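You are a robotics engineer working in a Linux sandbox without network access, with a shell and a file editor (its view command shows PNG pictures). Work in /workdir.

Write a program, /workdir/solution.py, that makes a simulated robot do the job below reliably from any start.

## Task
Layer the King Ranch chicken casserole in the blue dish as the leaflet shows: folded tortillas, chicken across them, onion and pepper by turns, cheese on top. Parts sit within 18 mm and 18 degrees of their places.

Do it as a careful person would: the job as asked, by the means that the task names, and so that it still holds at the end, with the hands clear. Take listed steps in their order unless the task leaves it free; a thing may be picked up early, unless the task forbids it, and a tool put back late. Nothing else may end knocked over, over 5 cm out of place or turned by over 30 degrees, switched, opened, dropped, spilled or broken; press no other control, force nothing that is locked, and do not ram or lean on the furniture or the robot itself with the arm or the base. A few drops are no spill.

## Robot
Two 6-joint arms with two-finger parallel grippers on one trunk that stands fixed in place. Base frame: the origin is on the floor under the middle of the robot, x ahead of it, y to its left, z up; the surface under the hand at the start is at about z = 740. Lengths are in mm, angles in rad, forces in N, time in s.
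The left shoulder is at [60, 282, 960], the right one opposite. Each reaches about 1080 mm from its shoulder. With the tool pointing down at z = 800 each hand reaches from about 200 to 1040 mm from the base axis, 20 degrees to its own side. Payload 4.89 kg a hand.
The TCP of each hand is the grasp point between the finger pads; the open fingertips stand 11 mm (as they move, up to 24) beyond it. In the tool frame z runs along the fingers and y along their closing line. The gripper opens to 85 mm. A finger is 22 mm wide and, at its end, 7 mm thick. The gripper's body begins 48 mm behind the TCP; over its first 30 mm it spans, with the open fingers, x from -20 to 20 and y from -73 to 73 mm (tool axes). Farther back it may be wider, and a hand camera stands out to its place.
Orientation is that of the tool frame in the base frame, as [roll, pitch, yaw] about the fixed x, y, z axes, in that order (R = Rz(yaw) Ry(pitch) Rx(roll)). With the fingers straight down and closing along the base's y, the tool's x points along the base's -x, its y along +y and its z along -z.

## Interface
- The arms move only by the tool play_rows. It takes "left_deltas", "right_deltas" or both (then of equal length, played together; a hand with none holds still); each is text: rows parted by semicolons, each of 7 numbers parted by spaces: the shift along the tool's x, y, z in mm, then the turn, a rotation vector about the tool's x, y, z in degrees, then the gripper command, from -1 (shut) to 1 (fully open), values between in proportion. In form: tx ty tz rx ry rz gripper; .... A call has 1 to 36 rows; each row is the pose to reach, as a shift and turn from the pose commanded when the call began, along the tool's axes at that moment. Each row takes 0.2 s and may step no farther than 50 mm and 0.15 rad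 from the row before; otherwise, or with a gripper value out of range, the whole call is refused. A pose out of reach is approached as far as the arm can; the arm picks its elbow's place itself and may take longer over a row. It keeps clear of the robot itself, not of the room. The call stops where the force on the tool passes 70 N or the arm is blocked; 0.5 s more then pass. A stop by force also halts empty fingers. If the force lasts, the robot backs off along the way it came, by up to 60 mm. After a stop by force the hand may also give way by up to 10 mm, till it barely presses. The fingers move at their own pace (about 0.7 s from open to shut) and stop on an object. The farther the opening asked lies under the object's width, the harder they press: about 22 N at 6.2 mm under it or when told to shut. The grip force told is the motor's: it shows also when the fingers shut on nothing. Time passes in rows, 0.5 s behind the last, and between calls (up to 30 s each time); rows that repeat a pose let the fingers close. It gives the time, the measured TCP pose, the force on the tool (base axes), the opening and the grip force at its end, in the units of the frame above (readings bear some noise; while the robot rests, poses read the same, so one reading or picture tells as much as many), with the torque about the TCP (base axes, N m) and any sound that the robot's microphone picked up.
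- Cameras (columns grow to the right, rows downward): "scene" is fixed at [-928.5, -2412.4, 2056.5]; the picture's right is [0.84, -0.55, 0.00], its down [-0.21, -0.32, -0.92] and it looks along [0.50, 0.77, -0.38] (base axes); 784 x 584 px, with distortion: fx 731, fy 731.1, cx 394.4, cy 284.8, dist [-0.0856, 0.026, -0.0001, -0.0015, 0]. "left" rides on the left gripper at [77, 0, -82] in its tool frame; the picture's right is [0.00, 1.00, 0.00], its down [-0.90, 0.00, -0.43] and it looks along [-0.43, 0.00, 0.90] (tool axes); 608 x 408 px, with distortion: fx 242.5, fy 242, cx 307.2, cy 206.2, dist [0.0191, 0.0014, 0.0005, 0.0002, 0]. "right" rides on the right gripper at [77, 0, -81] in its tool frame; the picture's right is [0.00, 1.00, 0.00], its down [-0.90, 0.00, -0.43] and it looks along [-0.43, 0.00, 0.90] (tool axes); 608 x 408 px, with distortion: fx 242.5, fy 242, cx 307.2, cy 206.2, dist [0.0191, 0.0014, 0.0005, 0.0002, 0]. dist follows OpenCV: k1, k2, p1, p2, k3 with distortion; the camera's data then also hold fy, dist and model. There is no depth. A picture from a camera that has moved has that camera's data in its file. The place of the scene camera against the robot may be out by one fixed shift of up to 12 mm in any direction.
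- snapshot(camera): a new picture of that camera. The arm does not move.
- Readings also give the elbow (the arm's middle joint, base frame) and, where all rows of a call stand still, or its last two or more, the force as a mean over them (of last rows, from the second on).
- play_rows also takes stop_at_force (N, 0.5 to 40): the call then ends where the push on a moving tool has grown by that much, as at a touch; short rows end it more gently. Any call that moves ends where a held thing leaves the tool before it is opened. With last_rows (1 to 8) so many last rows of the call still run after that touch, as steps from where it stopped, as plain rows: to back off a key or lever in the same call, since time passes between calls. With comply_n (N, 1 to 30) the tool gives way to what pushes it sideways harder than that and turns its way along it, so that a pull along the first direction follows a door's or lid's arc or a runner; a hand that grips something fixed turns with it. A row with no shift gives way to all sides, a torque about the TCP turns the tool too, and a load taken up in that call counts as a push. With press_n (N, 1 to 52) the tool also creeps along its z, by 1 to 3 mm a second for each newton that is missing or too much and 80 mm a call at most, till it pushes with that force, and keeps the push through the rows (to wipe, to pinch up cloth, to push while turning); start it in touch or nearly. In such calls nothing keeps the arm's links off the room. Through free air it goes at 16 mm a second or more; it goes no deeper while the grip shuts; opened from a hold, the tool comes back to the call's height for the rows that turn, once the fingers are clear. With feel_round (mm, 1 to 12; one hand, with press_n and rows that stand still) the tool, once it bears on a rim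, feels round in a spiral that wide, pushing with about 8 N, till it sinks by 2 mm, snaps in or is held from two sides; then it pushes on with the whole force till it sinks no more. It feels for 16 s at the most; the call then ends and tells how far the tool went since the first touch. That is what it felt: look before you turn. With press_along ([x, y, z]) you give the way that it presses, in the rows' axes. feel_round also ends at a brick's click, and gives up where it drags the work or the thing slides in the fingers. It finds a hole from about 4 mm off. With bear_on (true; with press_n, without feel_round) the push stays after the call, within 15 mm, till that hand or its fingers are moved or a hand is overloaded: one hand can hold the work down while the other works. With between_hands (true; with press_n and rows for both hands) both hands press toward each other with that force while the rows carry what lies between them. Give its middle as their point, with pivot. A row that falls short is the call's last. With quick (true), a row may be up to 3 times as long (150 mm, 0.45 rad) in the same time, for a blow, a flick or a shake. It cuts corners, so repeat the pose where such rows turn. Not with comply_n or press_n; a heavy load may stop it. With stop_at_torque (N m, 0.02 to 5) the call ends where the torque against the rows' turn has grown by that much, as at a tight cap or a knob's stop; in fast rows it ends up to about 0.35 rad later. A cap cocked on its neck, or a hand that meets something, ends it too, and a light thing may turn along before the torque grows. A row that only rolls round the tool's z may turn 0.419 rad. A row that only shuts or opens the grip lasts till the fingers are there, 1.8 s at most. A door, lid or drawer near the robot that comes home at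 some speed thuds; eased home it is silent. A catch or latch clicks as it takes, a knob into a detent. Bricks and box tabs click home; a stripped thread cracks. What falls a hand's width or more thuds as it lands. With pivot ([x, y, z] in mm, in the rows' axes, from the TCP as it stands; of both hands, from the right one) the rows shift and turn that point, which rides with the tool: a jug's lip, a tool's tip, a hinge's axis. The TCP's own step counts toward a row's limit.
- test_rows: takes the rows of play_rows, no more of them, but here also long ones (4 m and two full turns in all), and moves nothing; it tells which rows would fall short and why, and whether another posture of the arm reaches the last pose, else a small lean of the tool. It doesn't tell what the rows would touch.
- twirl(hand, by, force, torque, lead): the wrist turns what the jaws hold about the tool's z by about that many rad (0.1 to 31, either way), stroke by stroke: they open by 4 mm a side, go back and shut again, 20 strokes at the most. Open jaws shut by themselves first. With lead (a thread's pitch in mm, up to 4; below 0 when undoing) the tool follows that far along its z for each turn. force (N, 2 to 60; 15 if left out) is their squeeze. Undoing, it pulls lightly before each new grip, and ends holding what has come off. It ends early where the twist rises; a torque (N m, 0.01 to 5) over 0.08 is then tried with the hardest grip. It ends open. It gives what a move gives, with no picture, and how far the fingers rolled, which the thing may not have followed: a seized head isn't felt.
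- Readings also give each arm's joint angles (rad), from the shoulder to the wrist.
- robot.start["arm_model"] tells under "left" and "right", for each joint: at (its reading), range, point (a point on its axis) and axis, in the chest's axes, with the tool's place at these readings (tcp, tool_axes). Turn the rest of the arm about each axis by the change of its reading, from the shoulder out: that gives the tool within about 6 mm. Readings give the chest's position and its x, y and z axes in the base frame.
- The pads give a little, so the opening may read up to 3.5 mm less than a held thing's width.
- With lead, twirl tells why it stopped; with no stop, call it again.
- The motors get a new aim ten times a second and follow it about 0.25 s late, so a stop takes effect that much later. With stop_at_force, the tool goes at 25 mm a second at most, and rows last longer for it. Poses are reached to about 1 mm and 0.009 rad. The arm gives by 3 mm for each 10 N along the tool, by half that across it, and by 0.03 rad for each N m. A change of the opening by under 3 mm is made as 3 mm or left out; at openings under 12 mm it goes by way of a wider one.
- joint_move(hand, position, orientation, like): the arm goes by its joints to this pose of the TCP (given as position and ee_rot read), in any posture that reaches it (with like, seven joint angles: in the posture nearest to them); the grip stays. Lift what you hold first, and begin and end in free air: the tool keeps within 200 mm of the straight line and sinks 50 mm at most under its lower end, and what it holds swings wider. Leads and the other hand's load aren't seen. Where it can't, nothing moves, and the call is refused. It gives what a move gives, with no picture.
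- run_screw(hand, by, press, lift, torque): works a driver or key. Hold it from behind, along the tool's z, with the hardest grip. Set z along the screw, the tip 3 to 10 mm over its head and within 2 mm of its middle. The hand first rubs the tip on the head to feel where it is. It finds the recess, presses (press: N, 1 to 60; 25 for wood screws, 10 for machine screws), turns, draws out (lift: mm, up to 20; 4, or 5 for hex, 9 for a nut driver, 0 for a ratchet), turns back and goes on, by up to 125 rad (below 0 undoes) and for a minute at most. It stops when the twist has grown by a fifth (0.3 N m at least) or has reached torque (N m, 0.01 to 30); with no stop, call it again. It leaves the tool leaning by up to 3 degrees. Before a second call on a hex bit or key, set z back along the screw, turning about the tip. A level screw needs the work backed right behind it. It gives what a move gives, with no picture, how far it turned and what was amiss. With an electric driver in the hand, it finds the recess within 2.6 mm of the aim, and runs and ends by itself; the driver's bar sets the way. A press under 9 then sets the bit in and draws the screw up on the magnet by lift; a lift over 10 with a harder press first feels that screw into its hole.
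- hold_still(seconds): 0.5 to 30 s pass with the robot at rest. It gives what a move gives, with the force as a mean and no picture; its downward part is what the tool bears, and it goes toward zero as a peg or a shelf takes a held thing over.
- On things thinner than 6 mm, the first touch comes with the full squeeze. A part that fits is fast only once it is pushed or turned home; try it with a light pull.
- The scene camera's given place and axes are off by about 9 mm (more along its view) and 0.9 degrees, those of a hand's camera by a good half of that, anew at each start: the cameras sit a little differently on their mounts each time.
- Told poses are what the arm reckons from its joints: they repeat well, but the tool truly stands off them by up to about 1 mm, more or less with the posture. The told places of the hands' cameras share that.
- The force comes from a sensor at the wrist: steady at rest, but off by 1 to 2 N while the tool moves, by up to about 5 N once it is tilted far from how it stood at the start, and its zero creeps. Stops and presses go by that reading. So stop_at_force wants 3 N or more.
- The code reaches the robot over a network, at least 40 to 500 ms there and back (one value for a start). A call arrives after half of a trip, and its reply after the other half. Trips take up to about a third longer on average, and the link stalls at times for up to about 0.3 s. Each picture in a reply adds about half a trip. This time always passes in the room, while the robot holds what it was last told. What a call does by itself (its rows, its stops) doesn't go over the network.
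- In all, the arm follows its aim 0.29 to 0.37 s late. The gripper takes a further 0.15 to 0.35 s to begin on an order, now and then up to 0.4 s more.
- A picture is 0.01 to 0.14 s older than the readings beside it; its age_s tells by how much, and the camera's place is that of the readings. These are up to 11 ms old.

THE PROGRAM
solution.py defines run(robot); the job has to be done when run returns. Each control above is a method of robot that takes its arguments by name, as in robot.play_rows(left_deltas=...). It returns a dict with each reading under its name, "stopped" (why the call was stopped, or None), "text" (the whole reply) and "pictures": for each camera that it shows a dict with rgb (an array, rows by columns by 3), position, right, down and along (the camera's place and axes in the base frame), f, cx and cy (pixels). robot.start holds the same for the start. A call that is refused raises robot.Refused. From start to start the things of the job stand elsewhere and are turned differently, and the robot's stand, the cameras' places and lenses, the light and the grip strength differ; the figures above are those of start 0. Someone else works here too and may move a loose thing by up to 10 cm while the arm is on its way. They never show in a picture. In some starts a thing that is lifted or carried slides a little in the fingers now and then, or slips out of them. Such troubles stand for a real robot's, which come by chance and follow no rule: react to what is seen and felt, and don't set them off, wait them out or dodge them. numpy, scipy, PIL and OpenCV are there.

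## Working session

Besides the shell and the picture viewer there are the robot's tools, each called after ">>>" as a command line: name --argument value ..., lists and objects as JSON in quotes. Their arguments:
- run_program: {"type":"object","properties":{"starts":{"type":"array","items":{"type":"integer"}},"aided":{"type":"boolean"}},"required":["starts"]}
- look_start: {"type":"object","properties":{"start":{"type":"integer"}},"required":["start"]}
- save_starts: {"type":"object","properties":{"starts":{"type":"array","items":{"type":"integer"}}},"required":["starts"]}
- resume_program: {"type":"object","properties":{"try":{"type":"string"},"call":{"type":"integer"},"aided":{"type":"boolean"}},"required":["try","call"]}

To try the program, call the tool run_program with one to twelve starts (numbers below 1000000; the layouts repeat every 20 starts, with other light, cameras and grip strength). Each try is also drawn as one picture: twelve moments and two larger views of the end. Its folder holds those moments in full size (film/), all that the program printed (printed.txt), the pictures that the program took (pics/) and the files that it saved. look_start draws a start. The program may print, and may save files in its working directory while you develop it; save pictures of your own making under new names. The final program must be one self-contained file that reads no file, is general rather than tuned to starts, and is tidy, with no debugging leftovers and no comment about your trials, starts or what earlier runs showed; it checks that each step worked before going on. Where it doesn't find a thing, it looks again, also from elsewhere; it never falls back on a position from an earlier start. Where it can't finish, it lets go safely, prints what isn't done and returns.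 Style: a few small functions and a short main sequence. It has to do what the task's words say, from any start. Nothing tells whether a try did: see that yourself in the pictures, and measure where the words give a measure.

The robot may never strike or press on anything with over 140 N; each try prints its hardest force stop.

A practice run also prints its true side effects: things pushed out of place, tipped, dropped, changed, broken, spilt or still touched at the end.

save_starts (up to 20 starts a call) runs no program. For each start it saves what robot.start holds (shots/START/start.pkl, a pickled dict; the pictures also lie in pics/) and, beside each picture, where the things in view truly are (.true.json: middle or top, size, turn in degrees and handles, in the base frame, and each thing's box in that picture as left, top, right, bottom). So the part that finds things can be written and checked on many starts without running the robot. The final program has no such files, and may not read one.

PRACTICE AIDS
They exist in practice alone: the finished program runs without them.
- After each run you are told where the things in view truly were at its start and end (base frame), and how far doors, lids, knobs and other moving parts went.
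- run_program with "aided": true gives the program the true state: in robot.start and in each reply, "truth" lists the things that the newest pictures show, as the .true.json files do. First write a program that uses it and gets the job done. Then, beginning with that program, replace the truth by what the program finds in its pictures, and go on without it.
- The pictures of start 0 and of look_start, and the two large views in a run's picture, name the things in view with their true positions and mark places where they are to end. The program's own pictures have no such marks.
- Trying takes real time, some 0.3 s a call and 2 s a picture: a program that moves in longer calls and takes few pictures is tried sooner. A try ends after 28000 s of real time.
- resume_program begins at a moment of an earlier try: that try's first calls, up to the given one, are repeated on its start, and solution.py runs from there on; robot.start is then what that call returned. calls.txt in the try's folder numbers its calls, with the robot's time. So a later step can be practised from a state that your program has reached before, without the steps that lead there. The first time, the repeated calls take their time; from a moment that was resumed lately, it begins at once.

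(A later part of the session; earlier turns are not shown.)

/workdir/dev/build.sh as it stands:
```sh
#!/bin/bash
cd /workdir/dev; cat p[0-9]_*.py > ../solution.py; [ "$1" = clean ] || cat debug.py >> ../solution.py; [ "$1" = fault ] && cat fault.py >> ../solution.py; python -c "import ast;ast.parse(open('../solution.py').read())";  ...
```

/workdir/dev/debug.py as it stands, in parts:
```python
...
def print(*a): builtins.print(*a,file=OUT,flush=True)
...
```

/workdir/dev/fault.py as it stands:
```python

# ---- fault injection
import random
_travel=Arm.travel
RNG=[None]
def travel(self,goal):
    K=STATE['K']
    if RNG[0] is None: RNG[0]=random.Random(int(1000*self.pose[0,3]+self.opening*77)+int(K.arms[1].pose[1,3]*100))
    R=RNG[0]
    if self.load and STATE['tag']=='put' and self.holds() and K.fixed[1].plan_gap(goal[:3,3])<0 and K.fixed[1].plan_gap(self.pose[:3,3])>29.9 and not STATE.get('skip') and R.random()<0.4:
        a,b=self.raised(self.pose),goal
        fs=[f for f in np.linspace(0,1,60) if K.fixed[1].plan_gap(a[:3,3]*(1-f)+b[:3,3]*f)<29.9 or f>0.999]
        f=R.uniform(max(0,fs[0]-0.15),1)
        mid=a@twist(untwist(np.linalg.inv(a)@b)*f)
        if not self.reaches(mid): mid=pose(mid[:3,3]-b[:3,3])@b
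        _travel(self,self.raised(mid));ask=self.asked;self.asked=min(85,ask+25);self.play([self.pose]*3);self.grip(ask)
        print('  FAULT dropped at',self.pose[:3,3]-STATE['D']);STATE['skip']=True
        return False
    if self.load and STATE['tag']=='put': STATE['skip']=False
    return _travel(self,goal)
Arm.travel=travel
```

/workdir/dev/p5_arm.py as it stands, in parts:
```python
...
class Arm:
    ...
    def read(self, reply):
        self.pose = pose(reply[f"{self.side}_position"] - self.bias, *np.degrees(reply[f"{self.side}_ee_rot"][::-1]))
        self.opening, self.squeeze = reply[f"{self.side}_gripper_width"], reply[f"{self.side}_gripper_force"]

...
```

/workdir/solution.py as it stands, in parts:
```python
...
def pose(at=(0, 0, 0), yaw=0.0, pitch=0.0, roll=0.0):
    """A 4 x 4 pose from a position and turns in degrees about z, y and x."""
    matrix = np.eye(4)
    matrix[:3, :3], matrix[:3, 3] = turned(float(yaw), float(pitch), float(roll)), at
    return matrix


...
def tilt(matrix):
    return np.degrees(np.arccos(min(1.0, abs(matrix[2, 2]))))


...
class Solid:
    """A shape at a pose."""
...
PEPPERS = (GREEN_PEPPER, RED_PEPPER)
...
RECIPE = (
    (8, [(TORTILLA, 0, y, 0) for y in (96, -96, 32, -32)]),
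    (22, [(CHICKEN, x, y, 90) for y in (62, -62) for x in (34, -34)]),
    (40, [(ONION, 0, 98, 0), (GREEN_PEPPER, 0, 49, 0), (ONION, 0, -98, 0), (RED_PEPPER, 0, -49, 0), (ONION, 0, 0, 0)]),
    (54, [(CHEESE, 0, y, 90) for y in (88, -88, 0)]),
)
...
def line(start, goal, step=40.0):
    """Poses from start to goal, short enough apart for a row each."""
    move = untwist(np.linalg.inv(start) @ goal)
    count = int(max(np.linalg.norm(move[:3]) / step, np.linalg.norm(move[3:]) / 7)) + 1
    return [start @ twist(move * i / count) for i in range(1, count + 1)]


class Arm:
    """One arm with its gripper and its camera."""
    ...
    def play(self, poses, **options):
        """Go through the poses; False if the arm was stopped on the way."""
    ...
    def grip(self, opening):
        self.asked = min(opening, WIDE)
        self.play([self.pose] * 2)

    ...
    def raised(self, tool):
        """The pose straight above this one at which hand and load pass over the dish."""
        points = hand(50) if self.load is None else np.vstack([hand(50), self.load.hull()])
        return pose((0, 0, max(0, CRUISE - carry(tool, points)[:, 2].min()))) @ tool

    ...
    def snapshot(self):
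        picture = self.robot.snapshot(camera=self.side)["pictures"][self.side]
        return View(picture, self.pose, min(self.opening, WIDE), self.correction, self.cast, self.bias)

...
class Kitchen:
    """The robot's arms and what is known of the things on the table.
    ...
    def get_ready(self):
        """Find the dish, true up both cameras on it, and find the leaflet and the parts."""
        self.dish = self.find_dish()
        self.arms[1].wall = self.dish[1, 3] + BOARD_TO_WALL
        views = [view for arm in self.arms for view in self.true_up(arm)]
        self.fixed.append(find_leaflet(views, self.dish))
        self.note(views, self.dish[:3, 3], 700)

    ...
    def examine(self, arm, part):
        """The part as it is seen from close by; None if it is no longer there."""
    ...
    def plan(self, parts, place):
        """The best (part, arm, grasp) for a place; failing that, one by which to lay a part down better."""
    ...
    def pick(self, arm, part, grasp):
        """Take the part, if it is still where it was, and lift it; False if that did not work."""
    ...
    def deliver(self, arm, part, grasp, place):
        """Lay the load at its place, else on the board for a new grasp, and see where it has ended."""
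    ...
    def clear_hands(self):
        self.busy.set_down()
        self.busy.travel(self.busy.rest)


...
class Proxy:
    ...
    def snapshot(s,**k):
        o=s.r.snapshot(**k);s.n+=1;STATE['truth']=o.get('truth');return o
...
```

```bash
cd /workdir/runs; for d in 015*; do echo "== $d"; grep -E "SLID|STOP|False|GONE|SEARCH|REGRASP|> None|put None|RESULT|Trace|Error|DRAG|FAULT|Not fin|END" $d/log.txt | cut -c1-150; done
```

```text
== 015_start15
  FAULT dropped at [ 75.  162.1 868.9]
  put None
   inhand err [3.3 1.4 2.4] yaw -0 tilt 171 10 SLID
  FAULT dropped at [ 34.4  41.9 868.6]
  put None
#196 t=471 examine GONE chicken@[ 171.5 -184.3  794.8] y53 t10 None None
   STOP 209 put stopped in row 5 (right hand): the held thing left the tool; the comma [738.5, -157.9, 869.0] [-0.2, -0.8, 0.8] 41.2 0.0
  FAULT dropped at [ 159.7 -177.8  869.2]
  put None
   STOP 228 pick stopped in row 3 (right hand): the held thing left the tool; the comma [688.5, -235.8, 804.5] [0.1, -0.3, 0.5] 41.2 0.1
  FAULT dropped at [ 17.3  44.8 875.1]
  put None
   STOP 353 put stopped in row 7 (left hand): the held thing left the tool; the comman [532.6, 355.0, 877.4] [1.0, -0.6, 0.5] 6.4 0.1
  put None
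  FAULT dropped at [ 66.4 123.7 872.1]
  put None
  plan 2 red pepper@[ -0. -49. 801.] y-0 t0 -> left cost 4.4 open 28 tilt 3 held [-0.  0. 14.] REGRASP cpu 0
  plan 1 red pepper@[ -0. -49. 801.] y-0 t0 -> left cost 0.2 open 28 tilt 3 held [-28.3   0.   18. ] REGRASP cpu 0
  plan 1 red pepper@[ -0. -49. 801.] y-0 t0 -> left cost 0.1 open 28 tilt 2 held [-28.3   0.   18. ] REGRASP cpu 0
  plan 1 red pepper@[ -0. -49. 801.] y-0 t0 -> left cost 0.1 open 28 tilt 1 held [28.3  0.  18. ] REGRASP cpu 0
   STOP 475 drag stopped in row 16 (left hand): the force on the tool changed by as muc [633.5, 257.2, 787.1] [0.9, -1.2, 2.0] 0.0 18.5
  DRAG red pepper@[ 78.4 237.6 764.5] y7 t90 cpu 8
  plan 1 red pepper@[ -0. -49. 801.] y-0 t0 -> left cost 0.1 open 28 tilt 2 held [28.3  0.  18. ] REGRASP cpu 0
  plan 1 red pepper@[ -0. -49. 801.] y-0 t0 -> left cost 0.1 open 28 tilt 1 held [28.3  0.  18. ] REGRASP cpu 0
  plan 1 red pepper@[ -0. -49. 801.] y-0 t0 -> left cost 0.1 open 28 tilt 1 held [-28.3   0.   18. ] REGRASP cpu 0
  plan 1 red pepper@[ -0. -49. 801.] y-0 t0 -> left cost 0.1 open 28 tilt 2 held [28.3 -0.  18. ] REGRASP cpu 0
#547 t=1323 examine GONE red pepper@[ 80. 240. 761.] y-0 t0 None None
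  plan 1 red pepper@[ -0. -49. 801.] y-0 t0 -> left cost 0.2 open 28 tilt 3 held [28.3  0.  18. ] REGRASP cpu 0
  plan 1 red pepper@[ -0. -49. 801.] y-0 t0 -> left cost 0.1 open 28 tilt 2 held [28.3  0.  18. ] REGRASP cpu 0
  plan 1 red pepper@[ -0. -49. 801.] y-0 t0 -> left cost 0.1 open 28 tilt 1 held [-28.3   0.   18. ] REGRASP cpu 0
  plan 1 red pepper@[ -0. -49. 801.] y-0 t0 -> left cost 0.0 open 23 tilt 0 held [-0.  8. 20.] REGRASP cpu 0
  plan 1 red pepper@[ -0. -49. 801.] y-0 t0 -> left cost 0.1 open 28 tilt 1 held [28.3  0.  18. ] REGRASP cpu 0
  plan 1 red pepper@[ -0. -49. 801.] y-0 t0 -> None cpu 0
  plan 1 red pepper@[ -0. -49. 801.] y-0 t0 -> None cpu 0
   STOP 606 drag stopped in row 15 (left hand): the force on the tool changed by as muc [671.6, 244.1, 787.0] [0.7, -1.4, 1.5] 0.0 18.7
  DRAG red pepper@[116.1 224.6 764.5] y4 t90 cpu 5
  plan 1 red pepper@[ -0. -49. 801.] y-0 t0 -> left cost 0.1 open 28 tilt 1 held [28.3  0.  18. ] REGRASP cpu 0
  plan 1 red pepper@[ -0. -49. 801.] y-0 t0 -> left cost 0.1 open 28 tilt 1 held [28.3  0.  18. ] REGRASP cpu 0
   STOP 627 put stopped in row 5 (left hand): the held thing left the tool; the comman [722.9, 249.5, 872.0] [0.8, -1.3, 0.1] 12.0 0.1
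  put None
  plan 1 red pepper@[ -0. -49. 801.] y-0 t0 -> left cost 0.1 open 28 tilt 1 held [28.3  0.  18. ] REGRASP cpu 0
  plan 1 red pepper@[ -0. -49. 801.] y-0 t0 -> left cost 0.0 open 28 tilt 0 held [28.3  0.  18. ] REGRASP cpu 0
   STOP 641 drag stopped in row 15 (left hand): the force on the tool changed by as muc [707.2, 243.0, 787.2] [1.5, -0.6, 0.6] 0.0 17.3
  DRAG red pepper@[148.8 211.2 764.5] y4 t90 cpu 5
Not finished: no red pepper could be brought to its place. Still to be laid: onion, green pepper, red pepper, cheese.
RESULT worst 302 ['tortilla 4 0 180', 'green pepper 3 0 180', 'red pepper 302 -86 90', 'onion 97 0 0', 'cheese 168 49 0', 'cheese 169 -9 0', 'cheese 1
END t=1561 cpu=351
== 015_start17
  FAULT dropped at [ 42.5  83.2 869. ]
  put None
   STOP 112 put stopped in row 3 (left hand): the force on the tool changed by as much [579.5, 205.5, 836.0] [0.5, -0.1, 0.0] 48.4 5.9
  put None
   STOP 132 put stopped in row 3 (left hand): the force on the tool changed by as much [578.5, 205.2, 834.8] [0.8, -0.9, 1.5] 48.0 6.5
  put None
   STOP 152 put stopped in row 3 (left hand): the force on the tool changed by as much [578.0, 205.6, 836.6] [1.0, 0.0, -0.6] 48.0 6.2
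  put None
   STOP 166 drag stopped in row 14 (left hand): the force on the tool changed by as muc [568.7, 390.3, 791.6] [0.3, -0.4, 1.4] 0.0 32.2
  DRAG tortilla@[ 15.5 269.9 759.5] y1 t0 cpu 28
   STOP 195 put stopped in row 4 (left hand): the force on the tool changed by as much [578.0, 205.8, 818.0] [1.3, -0.6, 0.5] 48.0 6.1
  put None
  plan 1 tortilla@[  0.1  96.  769. ] y-0 t0 -> left cost 0.6 open 64 tilt 0 held [-0.   0.  17.6] REGRASP cpu 1
  plan 1 tortilla@[  0.1  96.  769. ] y-0 t0 -> left cost 0.0 open 64 tilt 0 held [-0.   0.  16.6] REGRASP cpu 0
  plan 1 tortilla@[  0.1  96.  769. ] y-0 t0 -> left cost 0.6 open 64 tilt 0 held [-0.   0.  17.6] REGRASP cpu 0
   STOP 225 drag stopped in row 14 (left hand): the force on the tool changed by as muc [589.4, 390.6, 791.7] [0.6, 0.1, 1.5] 0.0 31.0
  DRAG tortilla@[ 35.5 270.6 759.6] y-0 t0 cpu 23
   STOP 254 put stopped in row 11 (left hand): the force on the tool changed by as muc [578.9, 206.4, 801.7] [1.2, 0.1, -0.4] 48.8 8.4
  plan 1 tortilla@[  0.1  96.  769. ] y-0 t0 -> left cost 32.5 open 56 tilt 11 held [-0.   0.  16.6] REGRASP cpu 29
  plan 1 tortilla@[  0.1  96.  769. ] y-0 t0 -> left cost 35.6 open 56 tilt 18 held [-0.   0.  13.6] REGRASP cpu 34
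   STOP 309 drag stopped in row 13 (left hand): the force on the tool changed by as muc [614.4, 391.2, 791.7] [0.1, -0.3, 1.6] 0.0 30.8
  DRAG tortilla@[ 57.2 258.3 759.4] y-0 t1 cpu 23
  FAULT dropped at [  98.4 -176.1  867.5]
  put None
  FAULT dropped at [190.5 119.5 867.4]
  put None
RESULT worst 180 ['chicken 1 0 180']
END t=1667 cpu=382
== 015_start2
  FAULT dropped at [ 12.7 -62.2 873.9]
  put None
  FAULT dropped at [ 69.1 153.2 870.5]
  put None
   STOP 138 put stopped in row 28 (left hand): the held thing left the tool; the comma [569.7, 69.3, 870.7] [0.0, 0.3, -0.2] 45.6 0.1
  put None
  DRAG tortilla@[ -2.5  32.  770.4] y180 t1 cpu 1
   STOP 201 pick stopped in row 3 (left hand): the held thing left the tool; the comman [576.4, 49.6, 810.8] [-0.8, 0.1, -0.9] 46.3 0.1
   STOP 224 pick stopped in row 3 (left hand): the held thing left the tool; the comman [605.1, 50.2, 815.5] [-0.2, 0.1, -0.5] 46.3 0.1
  FAULT dropped at [ 19.8 -58.4 868.8]
  put None
  FAULT dropped at [   3.2 -176.6  869.3]
  put None
  SEARCH [0, 3, 3, 1, 1, 3]
  SEARCH [0, 3, 3, 1, 1, 3]
  SEARCH [0, 4, 3, 1, 1, 3]
  plan 1 chicken@[-34. -62. 785.] y90 t0 -> right cost 0.5 open 32 tilt 2 held [-20.    0.   17.9] REGRASP cpu 0
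  plan 1 chicken@[-34. -62. 785.] y90 t0 -> right cost 0.4 open 32 tilt 1 held [-20.    0.   17.9] REGRASP cpu 0
  pick False last 0.98 7.5
  plan 1 chicken@[-34. -62. 785.] y90 t0 -> right cost 0.4 open 32 tilt 1 held [-20.    0.   17.9] REGRASP cpu 0
  plan 1 chicken@[-34. -62. 785.] y90 t0 -> right cost 0.4 open 32 tilt 1 held [-20.    0.   17.9] REGRASP cpu 0
  FAULT dropped at [  44.1 -164.1  866.5]
  put None
  SEARCH [0, 4, 3, 1, 1, 3]
  plan 1 chicken@[-34. -62. 785.] y90 t0 -> right cost 0.6 open 32 tilt 4 held [-20.    0.   17.9] REGRASP cpu 0
  plan 1 chicken@[-34. -62. 785.] y90 t0 -> right cost 0.5 open 32 tilt 4 held [-20.    0.   17.9] REGRASP cpu 0
  pick False last 0.91 7.1
  plan 1 chicken@[-34. -62. 785.] y90 t0 -> right cost 0.5 open 32 tilt 4 held [-20.    0.   17.9] REGRASP cpu 0
  plan 1 chicken@[-34. -62. 785.] y90 t0 -> right cost 0.6 open 32 tilt 4 held [-20.    0.   17.9] REGRASP cpu 0
   SLIDE seen [45.  0.  0.]
   inhand err [-45.6  -0.5  -0.4] yaw 2 tilt 148 32 SLID
   SLIDE seen [24.  0.  0.]
  put None
   inhand err [-70.1  -0.6  -0.4] yaw 2 tilt 140 40 SLID
#565 t=1617 examine GONE chicken@[  80.1 -250.   763. ] y-90 t0 None None
  FAULT dropped at [-28.1 -78.9 869.2]
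  put None
Not finished: no chicken could be brought to its place. Still to be laid: chicken, onion, green pepper, red pepper, cheese.
RESULT worst 498 ['tortilla 2 -180 180', 'chicken 1 -1 180', 'onion 498 159 0', 'green pepper 324 -163 0', 'onion 305 159 0', 'red pepper 442 -38 0', 
END t=1768 cpu=534
== 015_start7
  pick False last 0.53 10.2
  FAULT dropped at [-75.4  80.7 876.2]
  put None
  FAULT dropped at [  7.6 -15.6 867.4]
  put None
  plan 1 tortilla@[ -0. -32. 769.] y-0 t0 -> None cpu 16
  DRAG tortilla@[  7.8 -18.1 769.8] y0 t2 cpu 6
  plan 1 tortilla@[ -0. -32. 769.] y-0 t0 -> None cpu 14
  plan 1 tortilla@[ -0. -32. 769.] y-0 t0 -> None cpu 14
  DRAG tortilla@[  8.2 -18.2 769. ] y0 t2 cpu 5
  plan 1 tortilla@[ -0. -32. 769.] y-0 t0 -> None cpu 13
  plan 1 tortilla@[ -0. -32. 769.] y-0 t0 -> None cpu 12
  DRAG tortilla@[  8.4 -18.1 768.5] y0 t1 cpu 5
  plan 1 tortilla@[ -0. -32. 769.] y-0 t0 -> None cpu 10
  plan 1 tortilla@[ -0. -32. 769.] y-0 t0 -> None cpu 10
  DRAG tortilla@[  8.4 -18.  768.1] y0 t1 cpu 5
  plan 1 tortilla@[ -0. -32. 769.] y-0 t0 -> None cpu 6
  plan 1 tortilla@[ -0. -32. 769.] y-0 t0 -> None cpu 7
  DRAG tortilla@[  8.2 -18.  767.9] y0 t1 cpu 5
  plan 1 tortilla@[ -0. -32. 769.] y-0 t0 -> None cpu 2
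  plan 1 tortilla@[ -0. -32. 769.] y-0 t0 -> None cpu 2
  DRAG tortilla@[  8.3 -17.9 767.9] y0 t1 cpu 5
  plan 1 tortilla@[ -0. -32. 769.] y-0 t0 -> None cpu 0
  plan 1 tortilla@[ -0. -32. 769.] y-0 t0 -> None cpu 0
  DRAG tortilla@[  8.3 -17.9 768. ] y0 t1 cpu 5
  plan 1 tortilla@[ -0. -32. 769.] y-0 t0 -> None cpu 0
  plan 1 tortilla@[ -0. -32. 769.] y-0 t0 -> None cpu 0
  DRAG tortilla@[  8.4 -17.8 768.1] y0 t1 cpu 5
  plan 1 tortilla@[ -0. -32. 769.] y-0 t0 -> None cpu 0
  plan 1 tortilla@[ -0. -32. 769.] y-0 t0 -> None cpu 0
  DRAG tortilla@[  8.3 -17.7 768.2] y0 t2 cpu 5
  plan 1 tortilla@[ -0. -32. 769.] y-0 t0 -> None cpu 0
  plan 1 tortilla@[ -0. -32. 769.] y-0 t0 -> None cpu 0
  DRAG tortilla@[  8.4 -17.7 768.3] y0 t2 cpu 6
  plan 1 tortilla@[ -0. -32. 769.] y-0 t0 -> None cpu 0
  plan 1 tortilla@[ -0. -32. 769.] y-0 t0 -> None cpu 0
  DRAG tortilla@[  8.4 -17.8 768.4] y0 t2 cpu 5
  plan 1 tortilla@[ -0. -32. 769.] y-0 t0 -> None cpu 0
  plan 1 tortilla@[ -0. -32. 769.] y-0 t0 -> None cpu 0
  DRAG tortilla@[  8.4 -17.6 768.5] y0 t2 cpu 7
Not finished: no tortilla could be brought to its place. Still to be laid: tortilla, chicken, onion, green pepper, red pepper, cheese.
RESULT worst 473 ['tortilla 17 0 0', 'chicken 309 1 0', 'chicken 319 0 0', 'chicken 190 1 0', 'chicken 196 0 0', 'onion 473 0 0', 'green pepper 333 22
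END t=676 cpu=346
```

```bash
cd /workdir/runs; awk '/FAULT dropped at \[ 66.4/{f=1} f' 015_start15/log.txt | grep -vE "^  (seen|truth)" | cut -c1-190 | head -90
```

```text
  FAULT dropped at [ 66.4 123.7 872.1]
  put None
  ASTRAY None ['red pepper@[ 50.7 221.9 764.8] y-54 t88 0.93 err [-0.7  0.1 -1.2] tilt 90'] cpu 11
  ASTRAY True ['onion@[  0.2  97.  799.6] y0 t1 1.06 err [-1.1  0.2 -1.4] tilt 0', 'green pepper@[  0.3  47.7 799.1] y-0 t0 1.05 err [-1.1  0.9 -1.9] tilt 180', 'onion@[ -1.4 -98.2 799.4] y-
  ASTRAY None ['red pepper@[ 45.  214.3 774.1] y121 t89 0.92 err [-6.3 -7.5  8.1] tilt 90', 'red pepper@[ 50.2 222.4 764.7] y-54 t88 0.84 err [-1.1  0.6 -1.3] tilt 90'] cpu 11
  plan 2 red pepper@[ -0. -49. 801.] y-0 t0 -> left cost 4.4 open 28 tilt 3 held [-0.  0. 14.] REGRASP cpu 0
#438 t=1064 examine red pepper@[ 51.1 222.6 764.7] y-55 t88 0.92 err [-0.3  0.8 -1.3] tilt 90
  plan 1 red pepper@[ -0. -49. 801.] y-0 t0 -> left cost 0.2 open 28 tilt 3 held [-28.3   0.   18. ] REGRASP cpu 0
   grip 12.0 -> 14.0 5.3N
  pick True last 0.98 4.0
   inhand err [-1.  -0.6 -0.2] yaw 2 tilt 41 40 
   grip 19.0 -> 18.8 0.1N
  put red pepper@[ 50. 250. 761.] y-0 t0
  plan 1 red pepper@[ -0. -49. 801.] y-0 t0 -> left cost 2.9 open 23 tilt 0 held [-0.  8. 20.]  cpu 0
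#454 t=1102 examine red pepper@[ 47.9 236.1 764.5] y173 t90 0.95 err [-1.5  0.3 -1.5] tilt 90
  plan 1 red pepper@[ -0. -49. 801.] y-0 t0 -> left cost 0.1 open 28 tilt 2 held [-28.3   0.   18. ] REGRASP cpu 0
   grip 12.0 -> 13.6 5.6N
  pick True last 0.99 3.2
   inhand err [2.3 0.6 0.6] yaw 1 tilt 139 40 
   grip 19.0 -> 19.6 0.1N
  put red pepper@[ 50. 250. 761.] y-0 t0
  plan 1 red pepper@[ -0. -49. 801.] y-0 t0 -> left cost 2.9 open 23 tilt 0 held [-0.  8. 20.]  cpu 0
#472 t=1148 examine red pepper@[ 53.4 237.6 764.5] y7 t90 0.94 err [-1.   0.8 -1.5] tilt 90
  plan 1 red pepper@[ -0. -49. 801.] y-0 t0 -> left cost 0.1 open 28 tilt 1 held [28.3  0.  18. ] REGRASP cpu 0
   STOP 475 drag stopped in row 16 (left hand): the force on the tool changed by as muc [633.5, 257.2, 787.1] [0.9, -1.2, 2.0] 0.0 18.5
   ease short 8.5
  ASTRAY None ['red pepper@[ 76.7 237.5 764.5] y7 t90 0.96 err [-0.7  0.7 -1.5] tilt 90'] cpu 7
  DRAG red pepper@[ 78.4 237.6 764.5] y7 t90 cpu 8
  plan 1 red pepper@[ -0. -49. 801.] y-0 t0 -> left cost 0.1 open 28 tilt 2 held [28.3  0.  18. ] REGRASP cpu 0
#489 t=1187 examine red pepper@[ 76.9 237.7 764.5] y7 t90 0.97 err [-0.5  0.9 -1.5] tilt 90
  plan 1 red pepper@[ -0. -49. 801.] y-0 t0 -> left cost 0.1 open 28 tilt 1 held [28.3  0.  18. ] REGRASP cpu 0
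   grip 12.0 -> 13.6 6.0N
  pick True last 0.97 3.8
   inhand err [-1.2 -1.  -0.7] yaw -1 tilt 140 40 
   grip 19.0 -> 19.6 0.1N
  put red pepper@[ 80. 240. 761.] y-0 t0
  plan 1 red pepper@[ -0. -49. 801.] y-0 t0 -> left cost 2.9 open 23 tilt 0 held [-0.  8. 20.]  cpu 0
#505 t=1221 examine red pepper@[ 81.3 226.9 764.5] y-175 t90 0.95 err [-1.1  1.1 -1.5] tilt 90
  plan 1 red pepper@[ -0. -49. 801.] y-0 t0 -> left cost 0.1 open 28 tilt 1 held [-28.3   0.   18. ] REGRASP cpu 0
   grip 12.0 -> 14.0 3.3N
  pick True last 0.99 2.5
   inhand err [ 1.6  0.7 -0.4] yaw 0 tilt 40 40 
   grip 19.0 -> 18.8 0.0N
  put red pepper@[ 80. 240. 761.] y-0 t0
  plan 1 red pepper@[ -0. -49. 801.] y-0 t0 -> left cost 2.9 open 23 tilt 0 held [-0.  8. 20.]  cpu 0
#523 t=1267 examine red pepper@[ 83.9 226.8 764.5] y-172 t89 0.95 err [-1.5  1.  -1.5] tilt 90
  plan 1 red pepper@[ -0. -49. 801.] y-0 t0 -> left cost 0.1 open 28 tilt 2 held [28.3 -0.  18. ] REGRASP cpu 0
   grip 12.0 -> 13.6 3.8N
  pick True last 0.96 3.2
   inhand err [2.6 1.3 0.2] yaw 1 tilt 147 32 
   grip 19.0 -> 18.8 0.3N
  put red pepper@[ 80. 240. 761.] y-0 t0
  plan 1 red pepper@[ -0. -49. 801.] y-0 t0 -> left cost 2.9 open 23 tilt 0 held [-0.  8. 20.]  cpu 0
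  ASTRAY None ['red pepper@[100.  205.5 765.5] y-76 t89 0.99 err [-1.4 -0.3 -0.5] tilt 90'] cpu 6
#547 t=1323 examine GONE red pepper@[ 80. 240. 761.] y-0 t0 None None
  plan 1 red pepper@[ -0. -49. 801.] y-0 t0 -> left cost 0.2 open 28 tilt 3 held [28.3  0.  18. ] REGRASP cpu 0
#553 t=1336 examine red pepper@[100.3 205.7 764.6] y-76 t89 0.96 err [-1.1 -0.1 -1.4] tilt 90
  plan 1 red pepper@[ -0. -49. 801.] y-0 t0 -> left cost 0.1 open 28 tilt 2 held [28.3  0.  18. ] REGRASP cpu 0
   grip 12.0 -> 13.6 4.3N
  pick True last 0.99 4.8
   inhand err [-0.6 -0.5 -0.5] yaw -1 tilt 40 40 
   grip 19.0 -> 19.6 0.0N
  put red pepper@[ 90. 240. 761.] y-0 t0
  plan 1 red pepper@[ -0. -49. 801.] y-0 t0 -> left cost 2.9 open 23 tilt 0 held [-0.  8. 20.]  cpu 0
#569 t=1374 examine red pepper@[ 91.8 228.3 764.5] y-176 t90 0.95 err [-1.6  0.5 -1.5] tilt 90
  plan 1 red pepper@[ -0. -49. 801.] y-0 t0 -> left cost 0.1 open 28 tilt 1 held [-28.3   0.   18. ] REGRASP cpu 0
   grip 12.0 -> 13.6 5.9N
  pick True last 0.99 3.4
   inhand err [2.1 1.8 0.3] yaw 1 tilt 140 40 
   grip 19.0 -> 19.6 0.0N
  put red pepper@[ 90. 240. 761.] y-0 t0
  plan 1 red pepper@[ -0. -49. 801.] y-0 t0 -> left cost 0.0 open 23 tilt 0 held [-0.  8. 20.] REGRASP cpu 0
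#587 t=1421 examine red pepper@[ 93.1 224.2 764.6] y6 t89 0.94 err [-1.3  0.4 -1.4] tilt 90
  plan 1 red pepper@[ -0. -49. 801.] y-0 t0 -> left cost 0.1 open 28 tilt 1 held [28.3  0.  18. ] REGRASP cpu 0
   grip 12.0 -> 13.6 4.2N
  pick True last 0.96 3.4
   inhand err [ 0.1 -0.9  1.4] yaw 1 tilt 140 40 
   grip 19.0 -> 18.8 0.3N
  put red pepper@[ 90. 240. 761.] y-0 t0
  plan 1 red pepper@[ -0. -49. 801.] y-0 t0 -> None cpu 0
#603 t=1455 examine red pepper@[ 91.1 224.6 764.5] y4 t90 0.94 err [-1.3  0.8 -1.5] tilt 90
  plan 1 red pepper@[ -0. -49. 801.] y-0 t0 -> None cpu 0
   STOP 606 drag stopped in row 15 (left hand): the force on the tool changed by as muc [671.6, 244.1, 787.0] [0.7, -1.4, 1.5] 0.0 18.7
   ease short 8.3
  ASTRAY None ['red pepper@[114.  224.6 764.5] y4 t90 0.95 err [-1.4  0.8 -1.5] tilt 90'] cpu 4
  DRAG red pepper@[116.1 224.6 764.5] y4 t90 cpu 5
  plan 1 red pepper@[ -0. -49. 801.] y-0 t0 -> left cost 0.1 open 28 tilt 1 held [28.3  0.  18. ] REGRASP cpu 0
#620 t=1490 examine red pepper@[114.5 224.9 764.5] y3 t90 0.96 err [-0.8  1.1 -1.5] tilt 90
  plan 1 red pepper@[ -0. -49. 801.] y-0 t0 -> left cost 0.1 open 28 tilt 1 held [28.3  0.  18. ] REGRASP cpu 0
   grip 12.0 -> 13.6 4.1N
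```

```bash
cd /workdir/runs; for d in 011* 012*; do grep -E -A7 "examine.*pepper.* t(8[0-9]|90) " $d/log.txt | grep -E "examine|plan 1.*REGR|inhand|put " | cut -c1-150 | head -12 | sed "s/^/$d /"; done
```

```text
011_start1 #262 t=580 examine red pepper@[147.  427.  750.7] y-176 t88 0.94 err [ 0.6 -0.1 -1.3] tilt 90
011_start1    inhand err [ 1.2  0.2 -0.6] yaw 0 tilt 41 40 
011_start1   put red pepper@[150.3 339.9 761. ] y180 t0
011_start1 #278 t=614 examine red pepper@[151.  333.2 759.9] y-170 t0 0.97 err [ 0.6  0.  -1.1] tilt 0
011_start13 #232 t=550 examine green pepper@[ 10.4 430.9 750.6] y169 t89 0.97 err [ 0.3 -0.4 -1.4] tilt 90
011_start13    inhand err [-0.6 -1.3 -1.6] yaw 0 tilt 41 40 
011_start13   put green pepper@[ 10.5 340.  761. ] y180 t0
011_start13 #250 t=607 examine green pepper@[  9.8 351.5 764.5] y-1 t90 0.97 err [ 0.7  0.2 -1.5] tilt 90
011_start13    inhand err [ 1.5  0.5 -1.6] yaw -2 tilt 139 40 
011_start13   put green pepper@[ 10.5 340.  761. ] y180 t0
011_start13 #268 t=656 examine green pepper@[ 10.3 350.2 764.5] y176 t90 0.98 err [ 0.2 -0.1 -1.5] tilt 90
011_start13    inhand err [-0.1  0.  -1.5] yaw 1 tilt 140 40 
011_start13   put green pepper@[ 10.5 340.  761. ] y180 t0
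011_start13 #284 t=693 examine green pepper@[  9.9 351.  764.5] y-1 t90 0.99 err [-0.2 -0.3 -1.5] tilt 90
011_start13    inhand err [ 1.3 -0.1 -1.5] yaw -1 tilt 40 40 
011_start13   put green pepper@[ 10.5 340.  761. ] y180 t0
011_start5 #289 t=677 examine green pepper@[-57.8 389.8 757.5] y-100 t89 0.88 err [-2.5 -0.1 -0.5] tilt 90
011_start5 #297 t=695 examine green pepper@[-57.3 390.  757.6] y-100 t89 0.85 err [-2.   0.2 -0.4] tilt 90
011_start5 #305 t=713 examine green pepper@[-57.3 389.9 758. ] y-100 t89 0.85 err [-2.   0.1 -0. ] tilt 90
011_start5 #313 t=731 examine green pepper@[-57.2 390.1 758. ] y-100 t88 0.85 err [-1.9  0.2 -0. ] tilt 90
011_start5 #321 t=750 examine green pepper@[-57.  390.1 757.7] y-100 t89 0.85 err [-1.7  0.2 -0.3] tilt 90
011_start5 #329 t=767 examine green pepper@[-57.3 390.1 757.1] y81 t89 0.86 err [-2.   0.2 -0.9] tilt 90
011_start5 #337 t=785 examine green pepper@[-57.6 390.1 757.6] y-100 t89 0.86 err [-2.3  0.2 -0.4] tilt 90
011_start5 #345 t=803 examine green pepper@[-56.9 390.  758.2] y-100 t87 0.83 err [-1.6  0.1  0.2] tilt 90
011_start5 #353 t=823 examine green pepper@[-57.2 390.1 757.5] y-100 t89 0.84 err [-1.9  0.2 -0.5] tilt 90
011_start5 #361 t=842 examine green pepper@[-57.3 390.2 757.4] y-100 t89 0.85 err [-2.   0.3 -0.6] tilt 90
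011_start5 #369 t=860 examine green pepper@[-57.2 390.  757.5] y-100 t89 0.84 err [-1.9  0.1 -0.5] tilt 90
011_start5 #377 t=879 examine green pepper@[-57.5 389.9 757.5] y-100 t88 0.85 err [-2.2 -0.  -0.5] tilt 90
012_start13 #316 t=786 examine green pepper@[ 10.3 430.9 750.6] y169 t89 0.97 err [ 0.3 -0.3 -1.4] tilt 90
012_start13   plan 1 green pepper@[  0.1  49.  801. ] y-0 t0 -> left cost 1.6 open 28 tilt 1 held [38.9 -0.  23.9] REGRASP cpu 0
012_start13   put None
012_start13    inhand err [-0.8 -1.1 -0.7] yaw 1 tilt 32 32 
012_start13   put green pepper@[ 10.6 340.  761. ] y180 t0
```

```bash
cd /workdir/runs; awk '/FAULT dropped at \[ 42.5/{f=1} f' 015_start17/log.txt | cut -c1-210 | head -60
```

```text
  FAULT dropped at [ 42.5  83.2 869. ]
  put None
  ASTRAY None ['tortilla@[-13.8 222.7 766.4] y2 t6 0.92 err [ 0.8 -1.4  5.4] tilt 0', 'tortilla@[-34.2 195.1 841. ] y-2 t27 0.77 err [-19.6 -28.9  80. ] tilt 0'] cpu 10
  ASTRAY True ['tortilla@[  0.4 -92.7 768.2] y-0 t1 1.04 err [ 0.  -0.8 -0.8] tilt 0'] cpu 10
  ASTRAY None ['tortilla@[-14.8 219.6 766.6] y4 t6 0.93 err [-0.2 -4.4  5.6] tilt 0'] cpu 11
  seen tor 0 -93 768 y-0 t1
  truth fol 0 -92 769 y-90 t0 | fol 28 83 809 y-90 t24 | fol -1 92 769 y-90 t0
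  plan 1 tortilla@[  0.1  96.  769. ] y-0 t0 -> left cost 15.0 open 64 tilt 13 held [-0.   0.  17.6]  cpu 2
#103 t=294 examine tortilla@[-15.2 224.9 760.4] y0 t3 0.89 err [-0.5  0.8 -0.6] tilt 0
  plan 1 tortilla@[  0.1  96.  769. ] y-0 t0 -> left cost 19.7 open 59 tilt 7 held [-0.   0.  19.6]  cpu 2
   grip 46.0 -> 48.4 7.2N
  pick True last 0.86 1.2
   inhand err [-0.3 -0.8 -0. ] yaw 0 tilt 22 15 
   STOP 112 put stopped in row 3 (left hand): the force on the tool changed by as much [579.5, 205.5, 836.0] [0.5, -0.1, 0.0] 48.4 5.9
   ease short 41.7
  put None
   inhand err [-1.  -1.  -1.4] yaw -0 tilt 18 0 
   grip 55.0 -> 54.8 0.0N
  put tortilla@[ -9.7 270.  761. ] y-0 t0
  plan 1 tortilla@[  0.1  96.  769. ] y-0 t0 -> left cost 9.0 open 64 tilt 0 held [-0.   0.  16.6]  cpu 1
#123 t=340 examine tortilla@[ -9.4 269.1 759.5] y0 t0 0.93 err [-0.8  1.1 -1.5] tilt 0
  plan 1 tortilla@[  0.1  96.  769. ] y-0 t0 -> left cost 9.7 open 64 tilt 0 held [-0.   0.  17.6]  cpu 1
   grip 46.0 -> 48.4 5.6N
  pick True last 0.87 0.9
   inhand err [-0.9 -0.6 -1.4] yaw 0 tilt 20 20 
   STOP 132 put stopped in row 3 (left hand): the force on the tool changed by as much [578.5, 205.2, 834.8] [0.8, -0.9, 1.5] 48.0 6.5
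   ease short 41.3
  put None
   inhand err [ 0.  -1.2 -2.6] yaw 0 tilt 20 1 
   grip 55.0 -> 54.8 0.1N
  put tortilla@[ -9.7 270.  761. ] y-0 t0
  plan 1 tortilla@[  0.1  96.  769. ] y-0 t0 -> left cost 9.0 open 64 tilt 0 held [-0.   0.  16.6]  cpu 1
#143 t=384 examine tortilla@[ -9.3 269.6 760. ] y0 t0 0.92 err [-0.6  0.5 -1. ] tilt 0
  plan 1 tortilla@[  0.1  96.  769. ] y-0 t0 -> left cost 9.7 open 64 tilt 0 held [-0.   0.  17.6]  cpu 1
   grip 46.0 -> 48.4 6.4N
  pick True last 0.87 0.9
   inhand err [-1.2 -0.5 -1.5] yaw 0 tilt 21 20 
   STOP 152 put stopped in row 3 (left hand): the force on the tool changed by as much [578.0, 205.6, 836.6] [1.0, 0.0, -0.6] 48.0 6.2
   ease short 44.1
  put None
   inhand err [ 1.  -0.5 -3.5] yaw 0 tilt 19 0 
   grip 55.0 -> 54.8 0.0N
  put tortilla@[ -9.7 270.  761. ] y-0 t0
  plan 1 tortilla@[  0.1  96.  769. ] y-0 t0 -> left cost 9.0 open 64 tilt 0 held [-0.   0.  16.6]  cpu 1
#163 t=429 examine tortilla@[ -9.5 269.9 759.5] y1 t0 0.92 err [-0.8  0.9 -1.5] tilt 0
  plan 1 tortilla@[  0.1  96.  769. ] y-0 t0 -> left cost 9.6 open 64 tilt 0 held [-0.   0.  17.6]  cpu 1
   STOP 166 drag stopped in row 14 (left hand): the force on the tool changed by as muc [568.7, 390.3, 791.6] [0.3, -0.4, 1.4] 0.0 32.2
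   ease short 9.9
  ASTRAY None ['tortilla@[ 16.7 270.2 759.3] y1 t1 0.98 err [-0.7  0.2 -1.7] tilt 0'] cpu 5
  ASTRAY True ['tortilla@[  0.4 -92.8 768.2] y-0 t1 1.03 err [ 0.1 -0.9 -0.8] tilt 0'] cpu 11
  ASTRAY None ['tortilla@[ 15.9 267.8 760.8] y1 t0 0.91 err [-1.5 -2.3 -0.2] tilt 0'] cpu 12
  seen tor 0 -93 768 y-0 t1
  truth fol 0 -92 769 y-90 t0 | fol 21 92 807 y-91 t22 | fol -1 94 769 y-92 t0
  DRAG tortilla@[ 15.5 269.9 759.5] y1 t0 cpu 28
  plan 1 tortilla@[  0.1  96.  769. ] y-0 t0 -> left cost 9.0 open 64 tilt 0 held [-0.   0.  16.6]  cpu 1
#186 t=502 examine tortilla@[ 16.3 270.5 759.5] y1 t1 0.94 err [-1.   0.5 -1.5] tilt 0
  plan 1 tortilla@[  0.1  96.  769. ] y-0 t0 -> left cost 9.7 open 64 tilt 1 held [-0.   0.  17.6]  cpu 1
   grip 46.0 -> 48.0 6.6N
  pick True last 0.87 1.1
   inhand err [-0.7 -0.5 -2.3] yaw -0 tilt 20 20 
```

```bash
cd /workdir/runs; python - <<'E'
import glob,re
for f in sorted(glob.glob('0*/log.txt')):
    L=open(f).read().split('\n');last=None;n=0
    for i,l in enumerate(L):
        if ' examine ' in l: last=l
        if 'pick True' in l: n+=1
        if 'held thing left' in l:
            print(f[:12],'pick#',n,re.sub(r'the held thing.*comm?a?n? ','',l)[3:90],'|',last[last.index('examine')+8:][:45])
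        if l.strip().startswith('put None') and 'FAULT' not in L[i-1] and not any('held thing' in x or 'force on' in x for x in L[i-3:i]): print(f[:12],'   silent',L[i-1][:80],'|',last[last.index('examine')+8:][:45])
E
```

```text
011_start11/ pick# 0 STOP 42 pick stopped in row 2 (left hand): the held thing left the tool; the commanded  | tortilla@[-60.6 388.2 760.2] y79 t0 0.93 err 
011_start13/ pick# 3 STOP 103 pick stopped in row 3 (left hand): the held thing left the tool; the commanded | tortilla@[-15.3 223.8 760.5] y0 t0 0.94 err [
011_start4/l pick# 3 STOP 96 put stopped in row 5 (left hand): the held thing left the tool; the commanded p | tortilla@[ -5.4 240.1 760.3] y-178 t1 0.94 er
011_start4/l pick# 10 STOP 231 put stopped in row 8 (right hand): the held thing left the tool; the commanded | onion@[ 245.5 -361.6  760.5] y19 t0 1.01 err 
011_start5/l pick# 6 STOP 187 put stopped in row 5 (right hand): the held thing left the tool; the commanded | chicken@[ 109.6 -255.9  762.2] y90 t0 0.98 er
011_start5/l pick# 11 STOP 282 put stopped in row 6 (left hand): the held thing left the tool; the commanded  | green pepper@[-71.4 393.6 760.2] y-101 t0 0.8
012_start13/ pick# 2 STOP 83 pick stopped in row 3 (left hand): [901.5, 371.2, 795.3] [-1.3, -0.6, -0.5] 46. | tortilla@[267.2 350.9 753.7] y90 t19 0.97 err
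012_start13/ pick# 3 STOP 101 pick stopped in row 3 (left hand): [614.8, 248.1, 804.5] [-0.6, -0.7, -0.5] 42 | tortilla@[-15.1 223.8 761.9] y0 t1 0.94 err [
012_start13/ pick# 5 STOP 145 pick stopped in row 3 (left hand): [614.6, 244.1, 804.7] [-0.1, -0.6, -0.6] 42 | tortilla@[-15.4 219.9 761.6] y1 t1 0.95 err [
012_start13/    silent   pick True last 0.99 2.0 | green pepper@[ 10.3 430.9 750.6] y169 t89 0.9
012_start5/l pick# 16 STOP 451 put stopped in row 5 (left hand): [655.2, 27.7, 864.3] [1.1, 1.0, 0.3] 73.9 0. | cheese@[133.7  13.  757.7] y96 t1 0.98 err [-
012_start6/l pick# 12 STOP 278 put stopped in row 6 (left hand): [689.0, 337.5, 870.0] [-0.2, 0.2, -0.3] 6.5  | red pepper@[120.4 398.4 759.5] y-170 t0 0.90 
012_start9/l pick# 2 STOP 91 pick stopped in row 3 (left hand): [613.7, 197.7, 806.3] [0.0, 0.4, -0.5] 45.2  | tortilla@[-15.3 224.6 762.2] y0 t1 0.94 err [
012_start9/l pick# 3 STOP 125 pick stopped in row 2 (left hand): [992.1, 308.8, 770.5] [1.2, 1.3, 1.1] 46.4  | tortilla@[365.3 338.9 746.5] y90 t0 0.98 err 
015_start15/ pick# 8 STOP 209 put stopped in row 5 (right hand): [738.5, -157.9, 869.0] [-0.2, -0.8, 0.8] 41 | chicken@[ 201.  -230.5  762.3] y57 t0 0.98 er
015_start15/ pick# 8 STOP 228 pick stopped in row 3 (right hand): [688.5, -235.8, 804.5] [0.1, -0.3, 0.5] 41 | chicken@[ 110.  -255.8  761.9] y90 t1 0.98 er
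015_start15/ pick# 15 STOP 353 put stopped in row 7 (left hand): [532.6, 355.0, 877.4] [1.0, -0.6, 0.5] 6.4 0 | green pepper@[-64.8 414.4 756.6] y101 t27 0.9
015_start15/ pick# 27 STOP 627 put stopped in row 5 (left hand): [722.9, 249.5, 872.0] [0.8, -1.3, 0.1] 12.0  | red pepper@[114.5 224.9 764.5] y3 t90 0.96 er
015_start2/l pick# 5 STOP 138 put stopped in row 28 (left hand): [569.7, 69.3, 870.7] [0.0, 0.3, -0.2] 45.6  | tortilla@[ 85.4 175.  762.9] y-178 t1 0.78 er
015_start2/l pick# 7 STOP 201 pick stopped in row 3 (left hand): [576.4, 49.6, 810.8] [-0.8, 0.1, -0.9] 46.3 | tortilla@[ -2.5  32.  770.4] y180 t1 0.91 err
015_start2/l pick# 8 STOP 224 pick stopped in row 3 (left hand): [605.1, 50.2, 815.5] [-0.2, 0.1, -0.5] 46.3 | tortilla@[ -3.9  32.6 771.6] y179 t2 0.93 err
015_start2/l    silent    SLIDE seen [24.  0.  0.] | chicken@[  60.  -205.8  776.2] y92 t88 0.91 e
```

```bash
cd /workdir/dev; cat > standtest.py <<'E'

def tr(arm,what):
    o=arm.robot.snapshot(camera=arm.side);c=arm.pose[:3,3]
    T=[t for t in o['truth'] if 'pepper' in t['name']]
    if T:
        t=min(T,key=lambda t:np.linalg.norm(c-t['centre']));print('     ',what,t['centre'],t['yaw'],t['tilt'],t['foot_top_z'],'tcp',c)
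def let_go(self,opening):
    tr(self,'before');self.grip(opening);tr(self,'open');self.load=None
    for k in range(6):
        self.play(line(self.pose,self.pose@pose((0,0,-7)),7.1));tr(self,'back%d'%(7*k+7))
    self.play(line(self.pose,self.raised(self.pose)))
Arm.let_go=let_go
_prl=plan_release
def _run(robot):
    K=Kitchen(robot);K.get_ready()
    h,layer=RECIPE[2];K.places=[Solid(shape,K.dish@pose((x,y,h+shape.height/2),yaw)) for shape,x,y,yaw in layer]
    for k in range(3):
        st=[p for p in K.parts if p.shape in PEPPERS and (tilt(p.pose)>55 or k and p.shape is sh)]
        if not st: break
        sh=st[0].shape;p=K.examine(K.arms[1],st[0])
        if not p or tilt(p.pose)<55: continue
        print('rocker' if p.pose[2,1]>0 else 'arch')
        place=[q for q in K.places if q.shape is sh][0]
        _,arm,g=K.plan([p],place)
        if K.pick(arm,p,g): K.deliver(arm,p,g,place)
    K.clear_hands()
E
./build.sh; cat standtest.py >> ../solution.py
```

```text
1219 ../solution.py
```

>>> run_program --starts '[13,9]' --aided true

```text
start 13: the program ran to its end; ended at 208 s after 80 calls; force stops 0; side effects: none; picture: runs/016_start13/film.png
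truly, at the start (base frame, mm): folded tortilla middle [615.0, 245.0, 761.0], turned -90.0 degrees; folded tortilla middle [615.0, 325.0, 761.0], turned -90.0 degrees; folded tortilla middle [785.0, 245.0, 761.0], turned -90.0 degrees; folded tortilla middle [896.0, 371.0, 755.0], turned 0.0 degrees; chicken piece middle [533.0, -207.0, 763.0], turned -13.0 degrees; chicken piece middle [660.0, -236.0, 763.0], turned -90.0 degrees; chicken piece middle [740.0, -236.0, 763.0], turned -90.0 degrees; chicken piece middle [856.0, -237.0, 763.0], turned 176.0 degrees; half onion slice middle [543.0, -398.0, 758.0], turned -121.0 degrees; half onion slice middle [689.0, -399.0, 758.0], turned -157.0 degrees; half onion slice middle [840.0, -327.0, 761.0], turned -40.0 degrees; green pepper strip middle [640.0, 452.0, 752.0], turned 169.0 degrees; red pepper strip middle [745.0, 405.0, 761.0], turned -104.0 degrees; cheese slice middle [804.0, 159.0, 759.0], turned 137.0 degrees; cheese slice middle [792.0, 33.0, 759.0], turned -84.0 degrees; cheese slice middle [823.0, -151.0, 759.0], turned 79.0 degrees
truly, at the end (base frame, mm): folded tortilla middle [615.0, 245.0, 761.0], turned -90.0 degrees; folded tortilla middle [615.0, 325.0, 761.0], turned -90.0 degrees; folded tortilla middle [785.0, 245.0, 761.0], turned -90.0 degrees; folded tortilla middle [896.0, 371.0, 755.0], turned 0.0 degrees; chicken piece middle [533.0, -207.0, 763.0], turned -13.0 degrees; chicken piece middle [660.0, -236.0, 763.0], turned -90.0 degrees; chicken piece middle [740.0, -236.0, 763.0], turned -90.0 degrees; chicken piece middle [856.0, -237.0, 763.0], turned 176.0 degrees; half onion slice middle [543.0, -398.0, 758.0], turned -121.0 degrees; half onion slice middle [689.0, -399.0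, 758.0], turned -157.0 degrees; half onion slice middle [840.0, -327.0, 761.0], turned -40.0 degrees; green pepper strip middle [750.0, 322.0, 761.0], turned 86.0 degrees; red pepper strip middle [745.0, 405.0, 761.0], turned -104.0 degrees; cheese slice middle [804.0, 159.0, 759.0], turned 137.0 degrees; cheese slice middle [792.0, 33.0, 759.0], turned -84.0 degrees; cheese slice middle [823.0, -151.0, 759.0], turned 79.0 degrees

start 9: the program ran to its end; ended at 205 s after 86 calls; force stops 0; side effects: none; picture: runs/016_start9/film.png
truly, at the start (base frame, mm): folded tortilla middle [615.0, 195.0, 761.0], turned -90.0 degrees; folded tortilla middle [615.0, 275.0, 761.0], turned -90.0 degrees; folded tortilla middle [818.0, 186.0, 761.0], turned -92.0 degrees; folded tortilla middle [897.0, 321.0, 755.0], turned 0.0 degrees; chicken piece middle [563.0, -257.0, 763.0], turned 160.0 degrees; chicken piece middle [660.0, -286.0, 763.0], turned -90.0 degrees; chicken piece middle [740.0, -286.0, 763.0], turned -90.0 degrees; chicken piece middle [858.0, -279.0, 763.0], turned 111.0 degrees; half onion slice middle [595.0, -447.0, 759.0], turned 29.0 degrees; half onion slice middle [700.0, -426.0, 761.0], turned -21.0 degrees; half onion slice middle [892.0, -431.0, 756.0], turned -18.0 degrees; green pepper strip middle [551.0, 404.0, 752.0], turned -159.0 degrees; red pepper strip middle [778.0, 392.0, 758.0], turned -167.0 degrees; cheese slice middle [771.0, -32.0, 759.0], turned -85.0 degrees; cheese slice middle [769.0, -153.0, 759.0], turned -87.0 degrees; cheese slice middle [835.0, -138.0, 759.0], turned -90.0 degrees
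truly, at the end (base frame, mm): folded tortilla middle [615.0, 195.0, 761.0], turned -90.0 degrees; folded tortilla middle [615.0, 275.0, 761.0], turned -90.0 degrees; folded tortilla middle [818.0, 186.0, 761.0], turned -92.0 degrees; folded tortilla middle [897.0, 321.0, 755.0], turned 0.0 degrees; chicken piece middle [563.0, -257.0, 763.0], turned 160.0 degrees; chicken piece middle [660.0, -286.0, 763.0], turned -90.0 degrees; chicken piece middle [740.0, -286.0, 763.0], turned -90.0 degrees; chicken piece middle [858.0, -279.0, 763.0], turned 111.0 degrees; half onion slice middle [595.0, -447.0, 759.0], turned 29.0 degrees; half onion slice middle [700.0, -426.0, 761.0], turned -21.0 degrees; half onion slice middle [892.0, -431.0, 756.0], turned -18.0 degrees; green pepper strip middle [824.0, 89.0, 766.0], turned 168.0 degrees; red pepper strip middle [778.0, 392.0, 758.0], turned -167.0 degrees; cheese slice middle [771.0, -32.0, 759.0], turned -85.0 degrees; cheese slice middle [769.0, -153.0, 759.0], turned -87.0 degrees; cheese slice middle [835.0, -138.0, 759.0], turned -90.0 degrees
```

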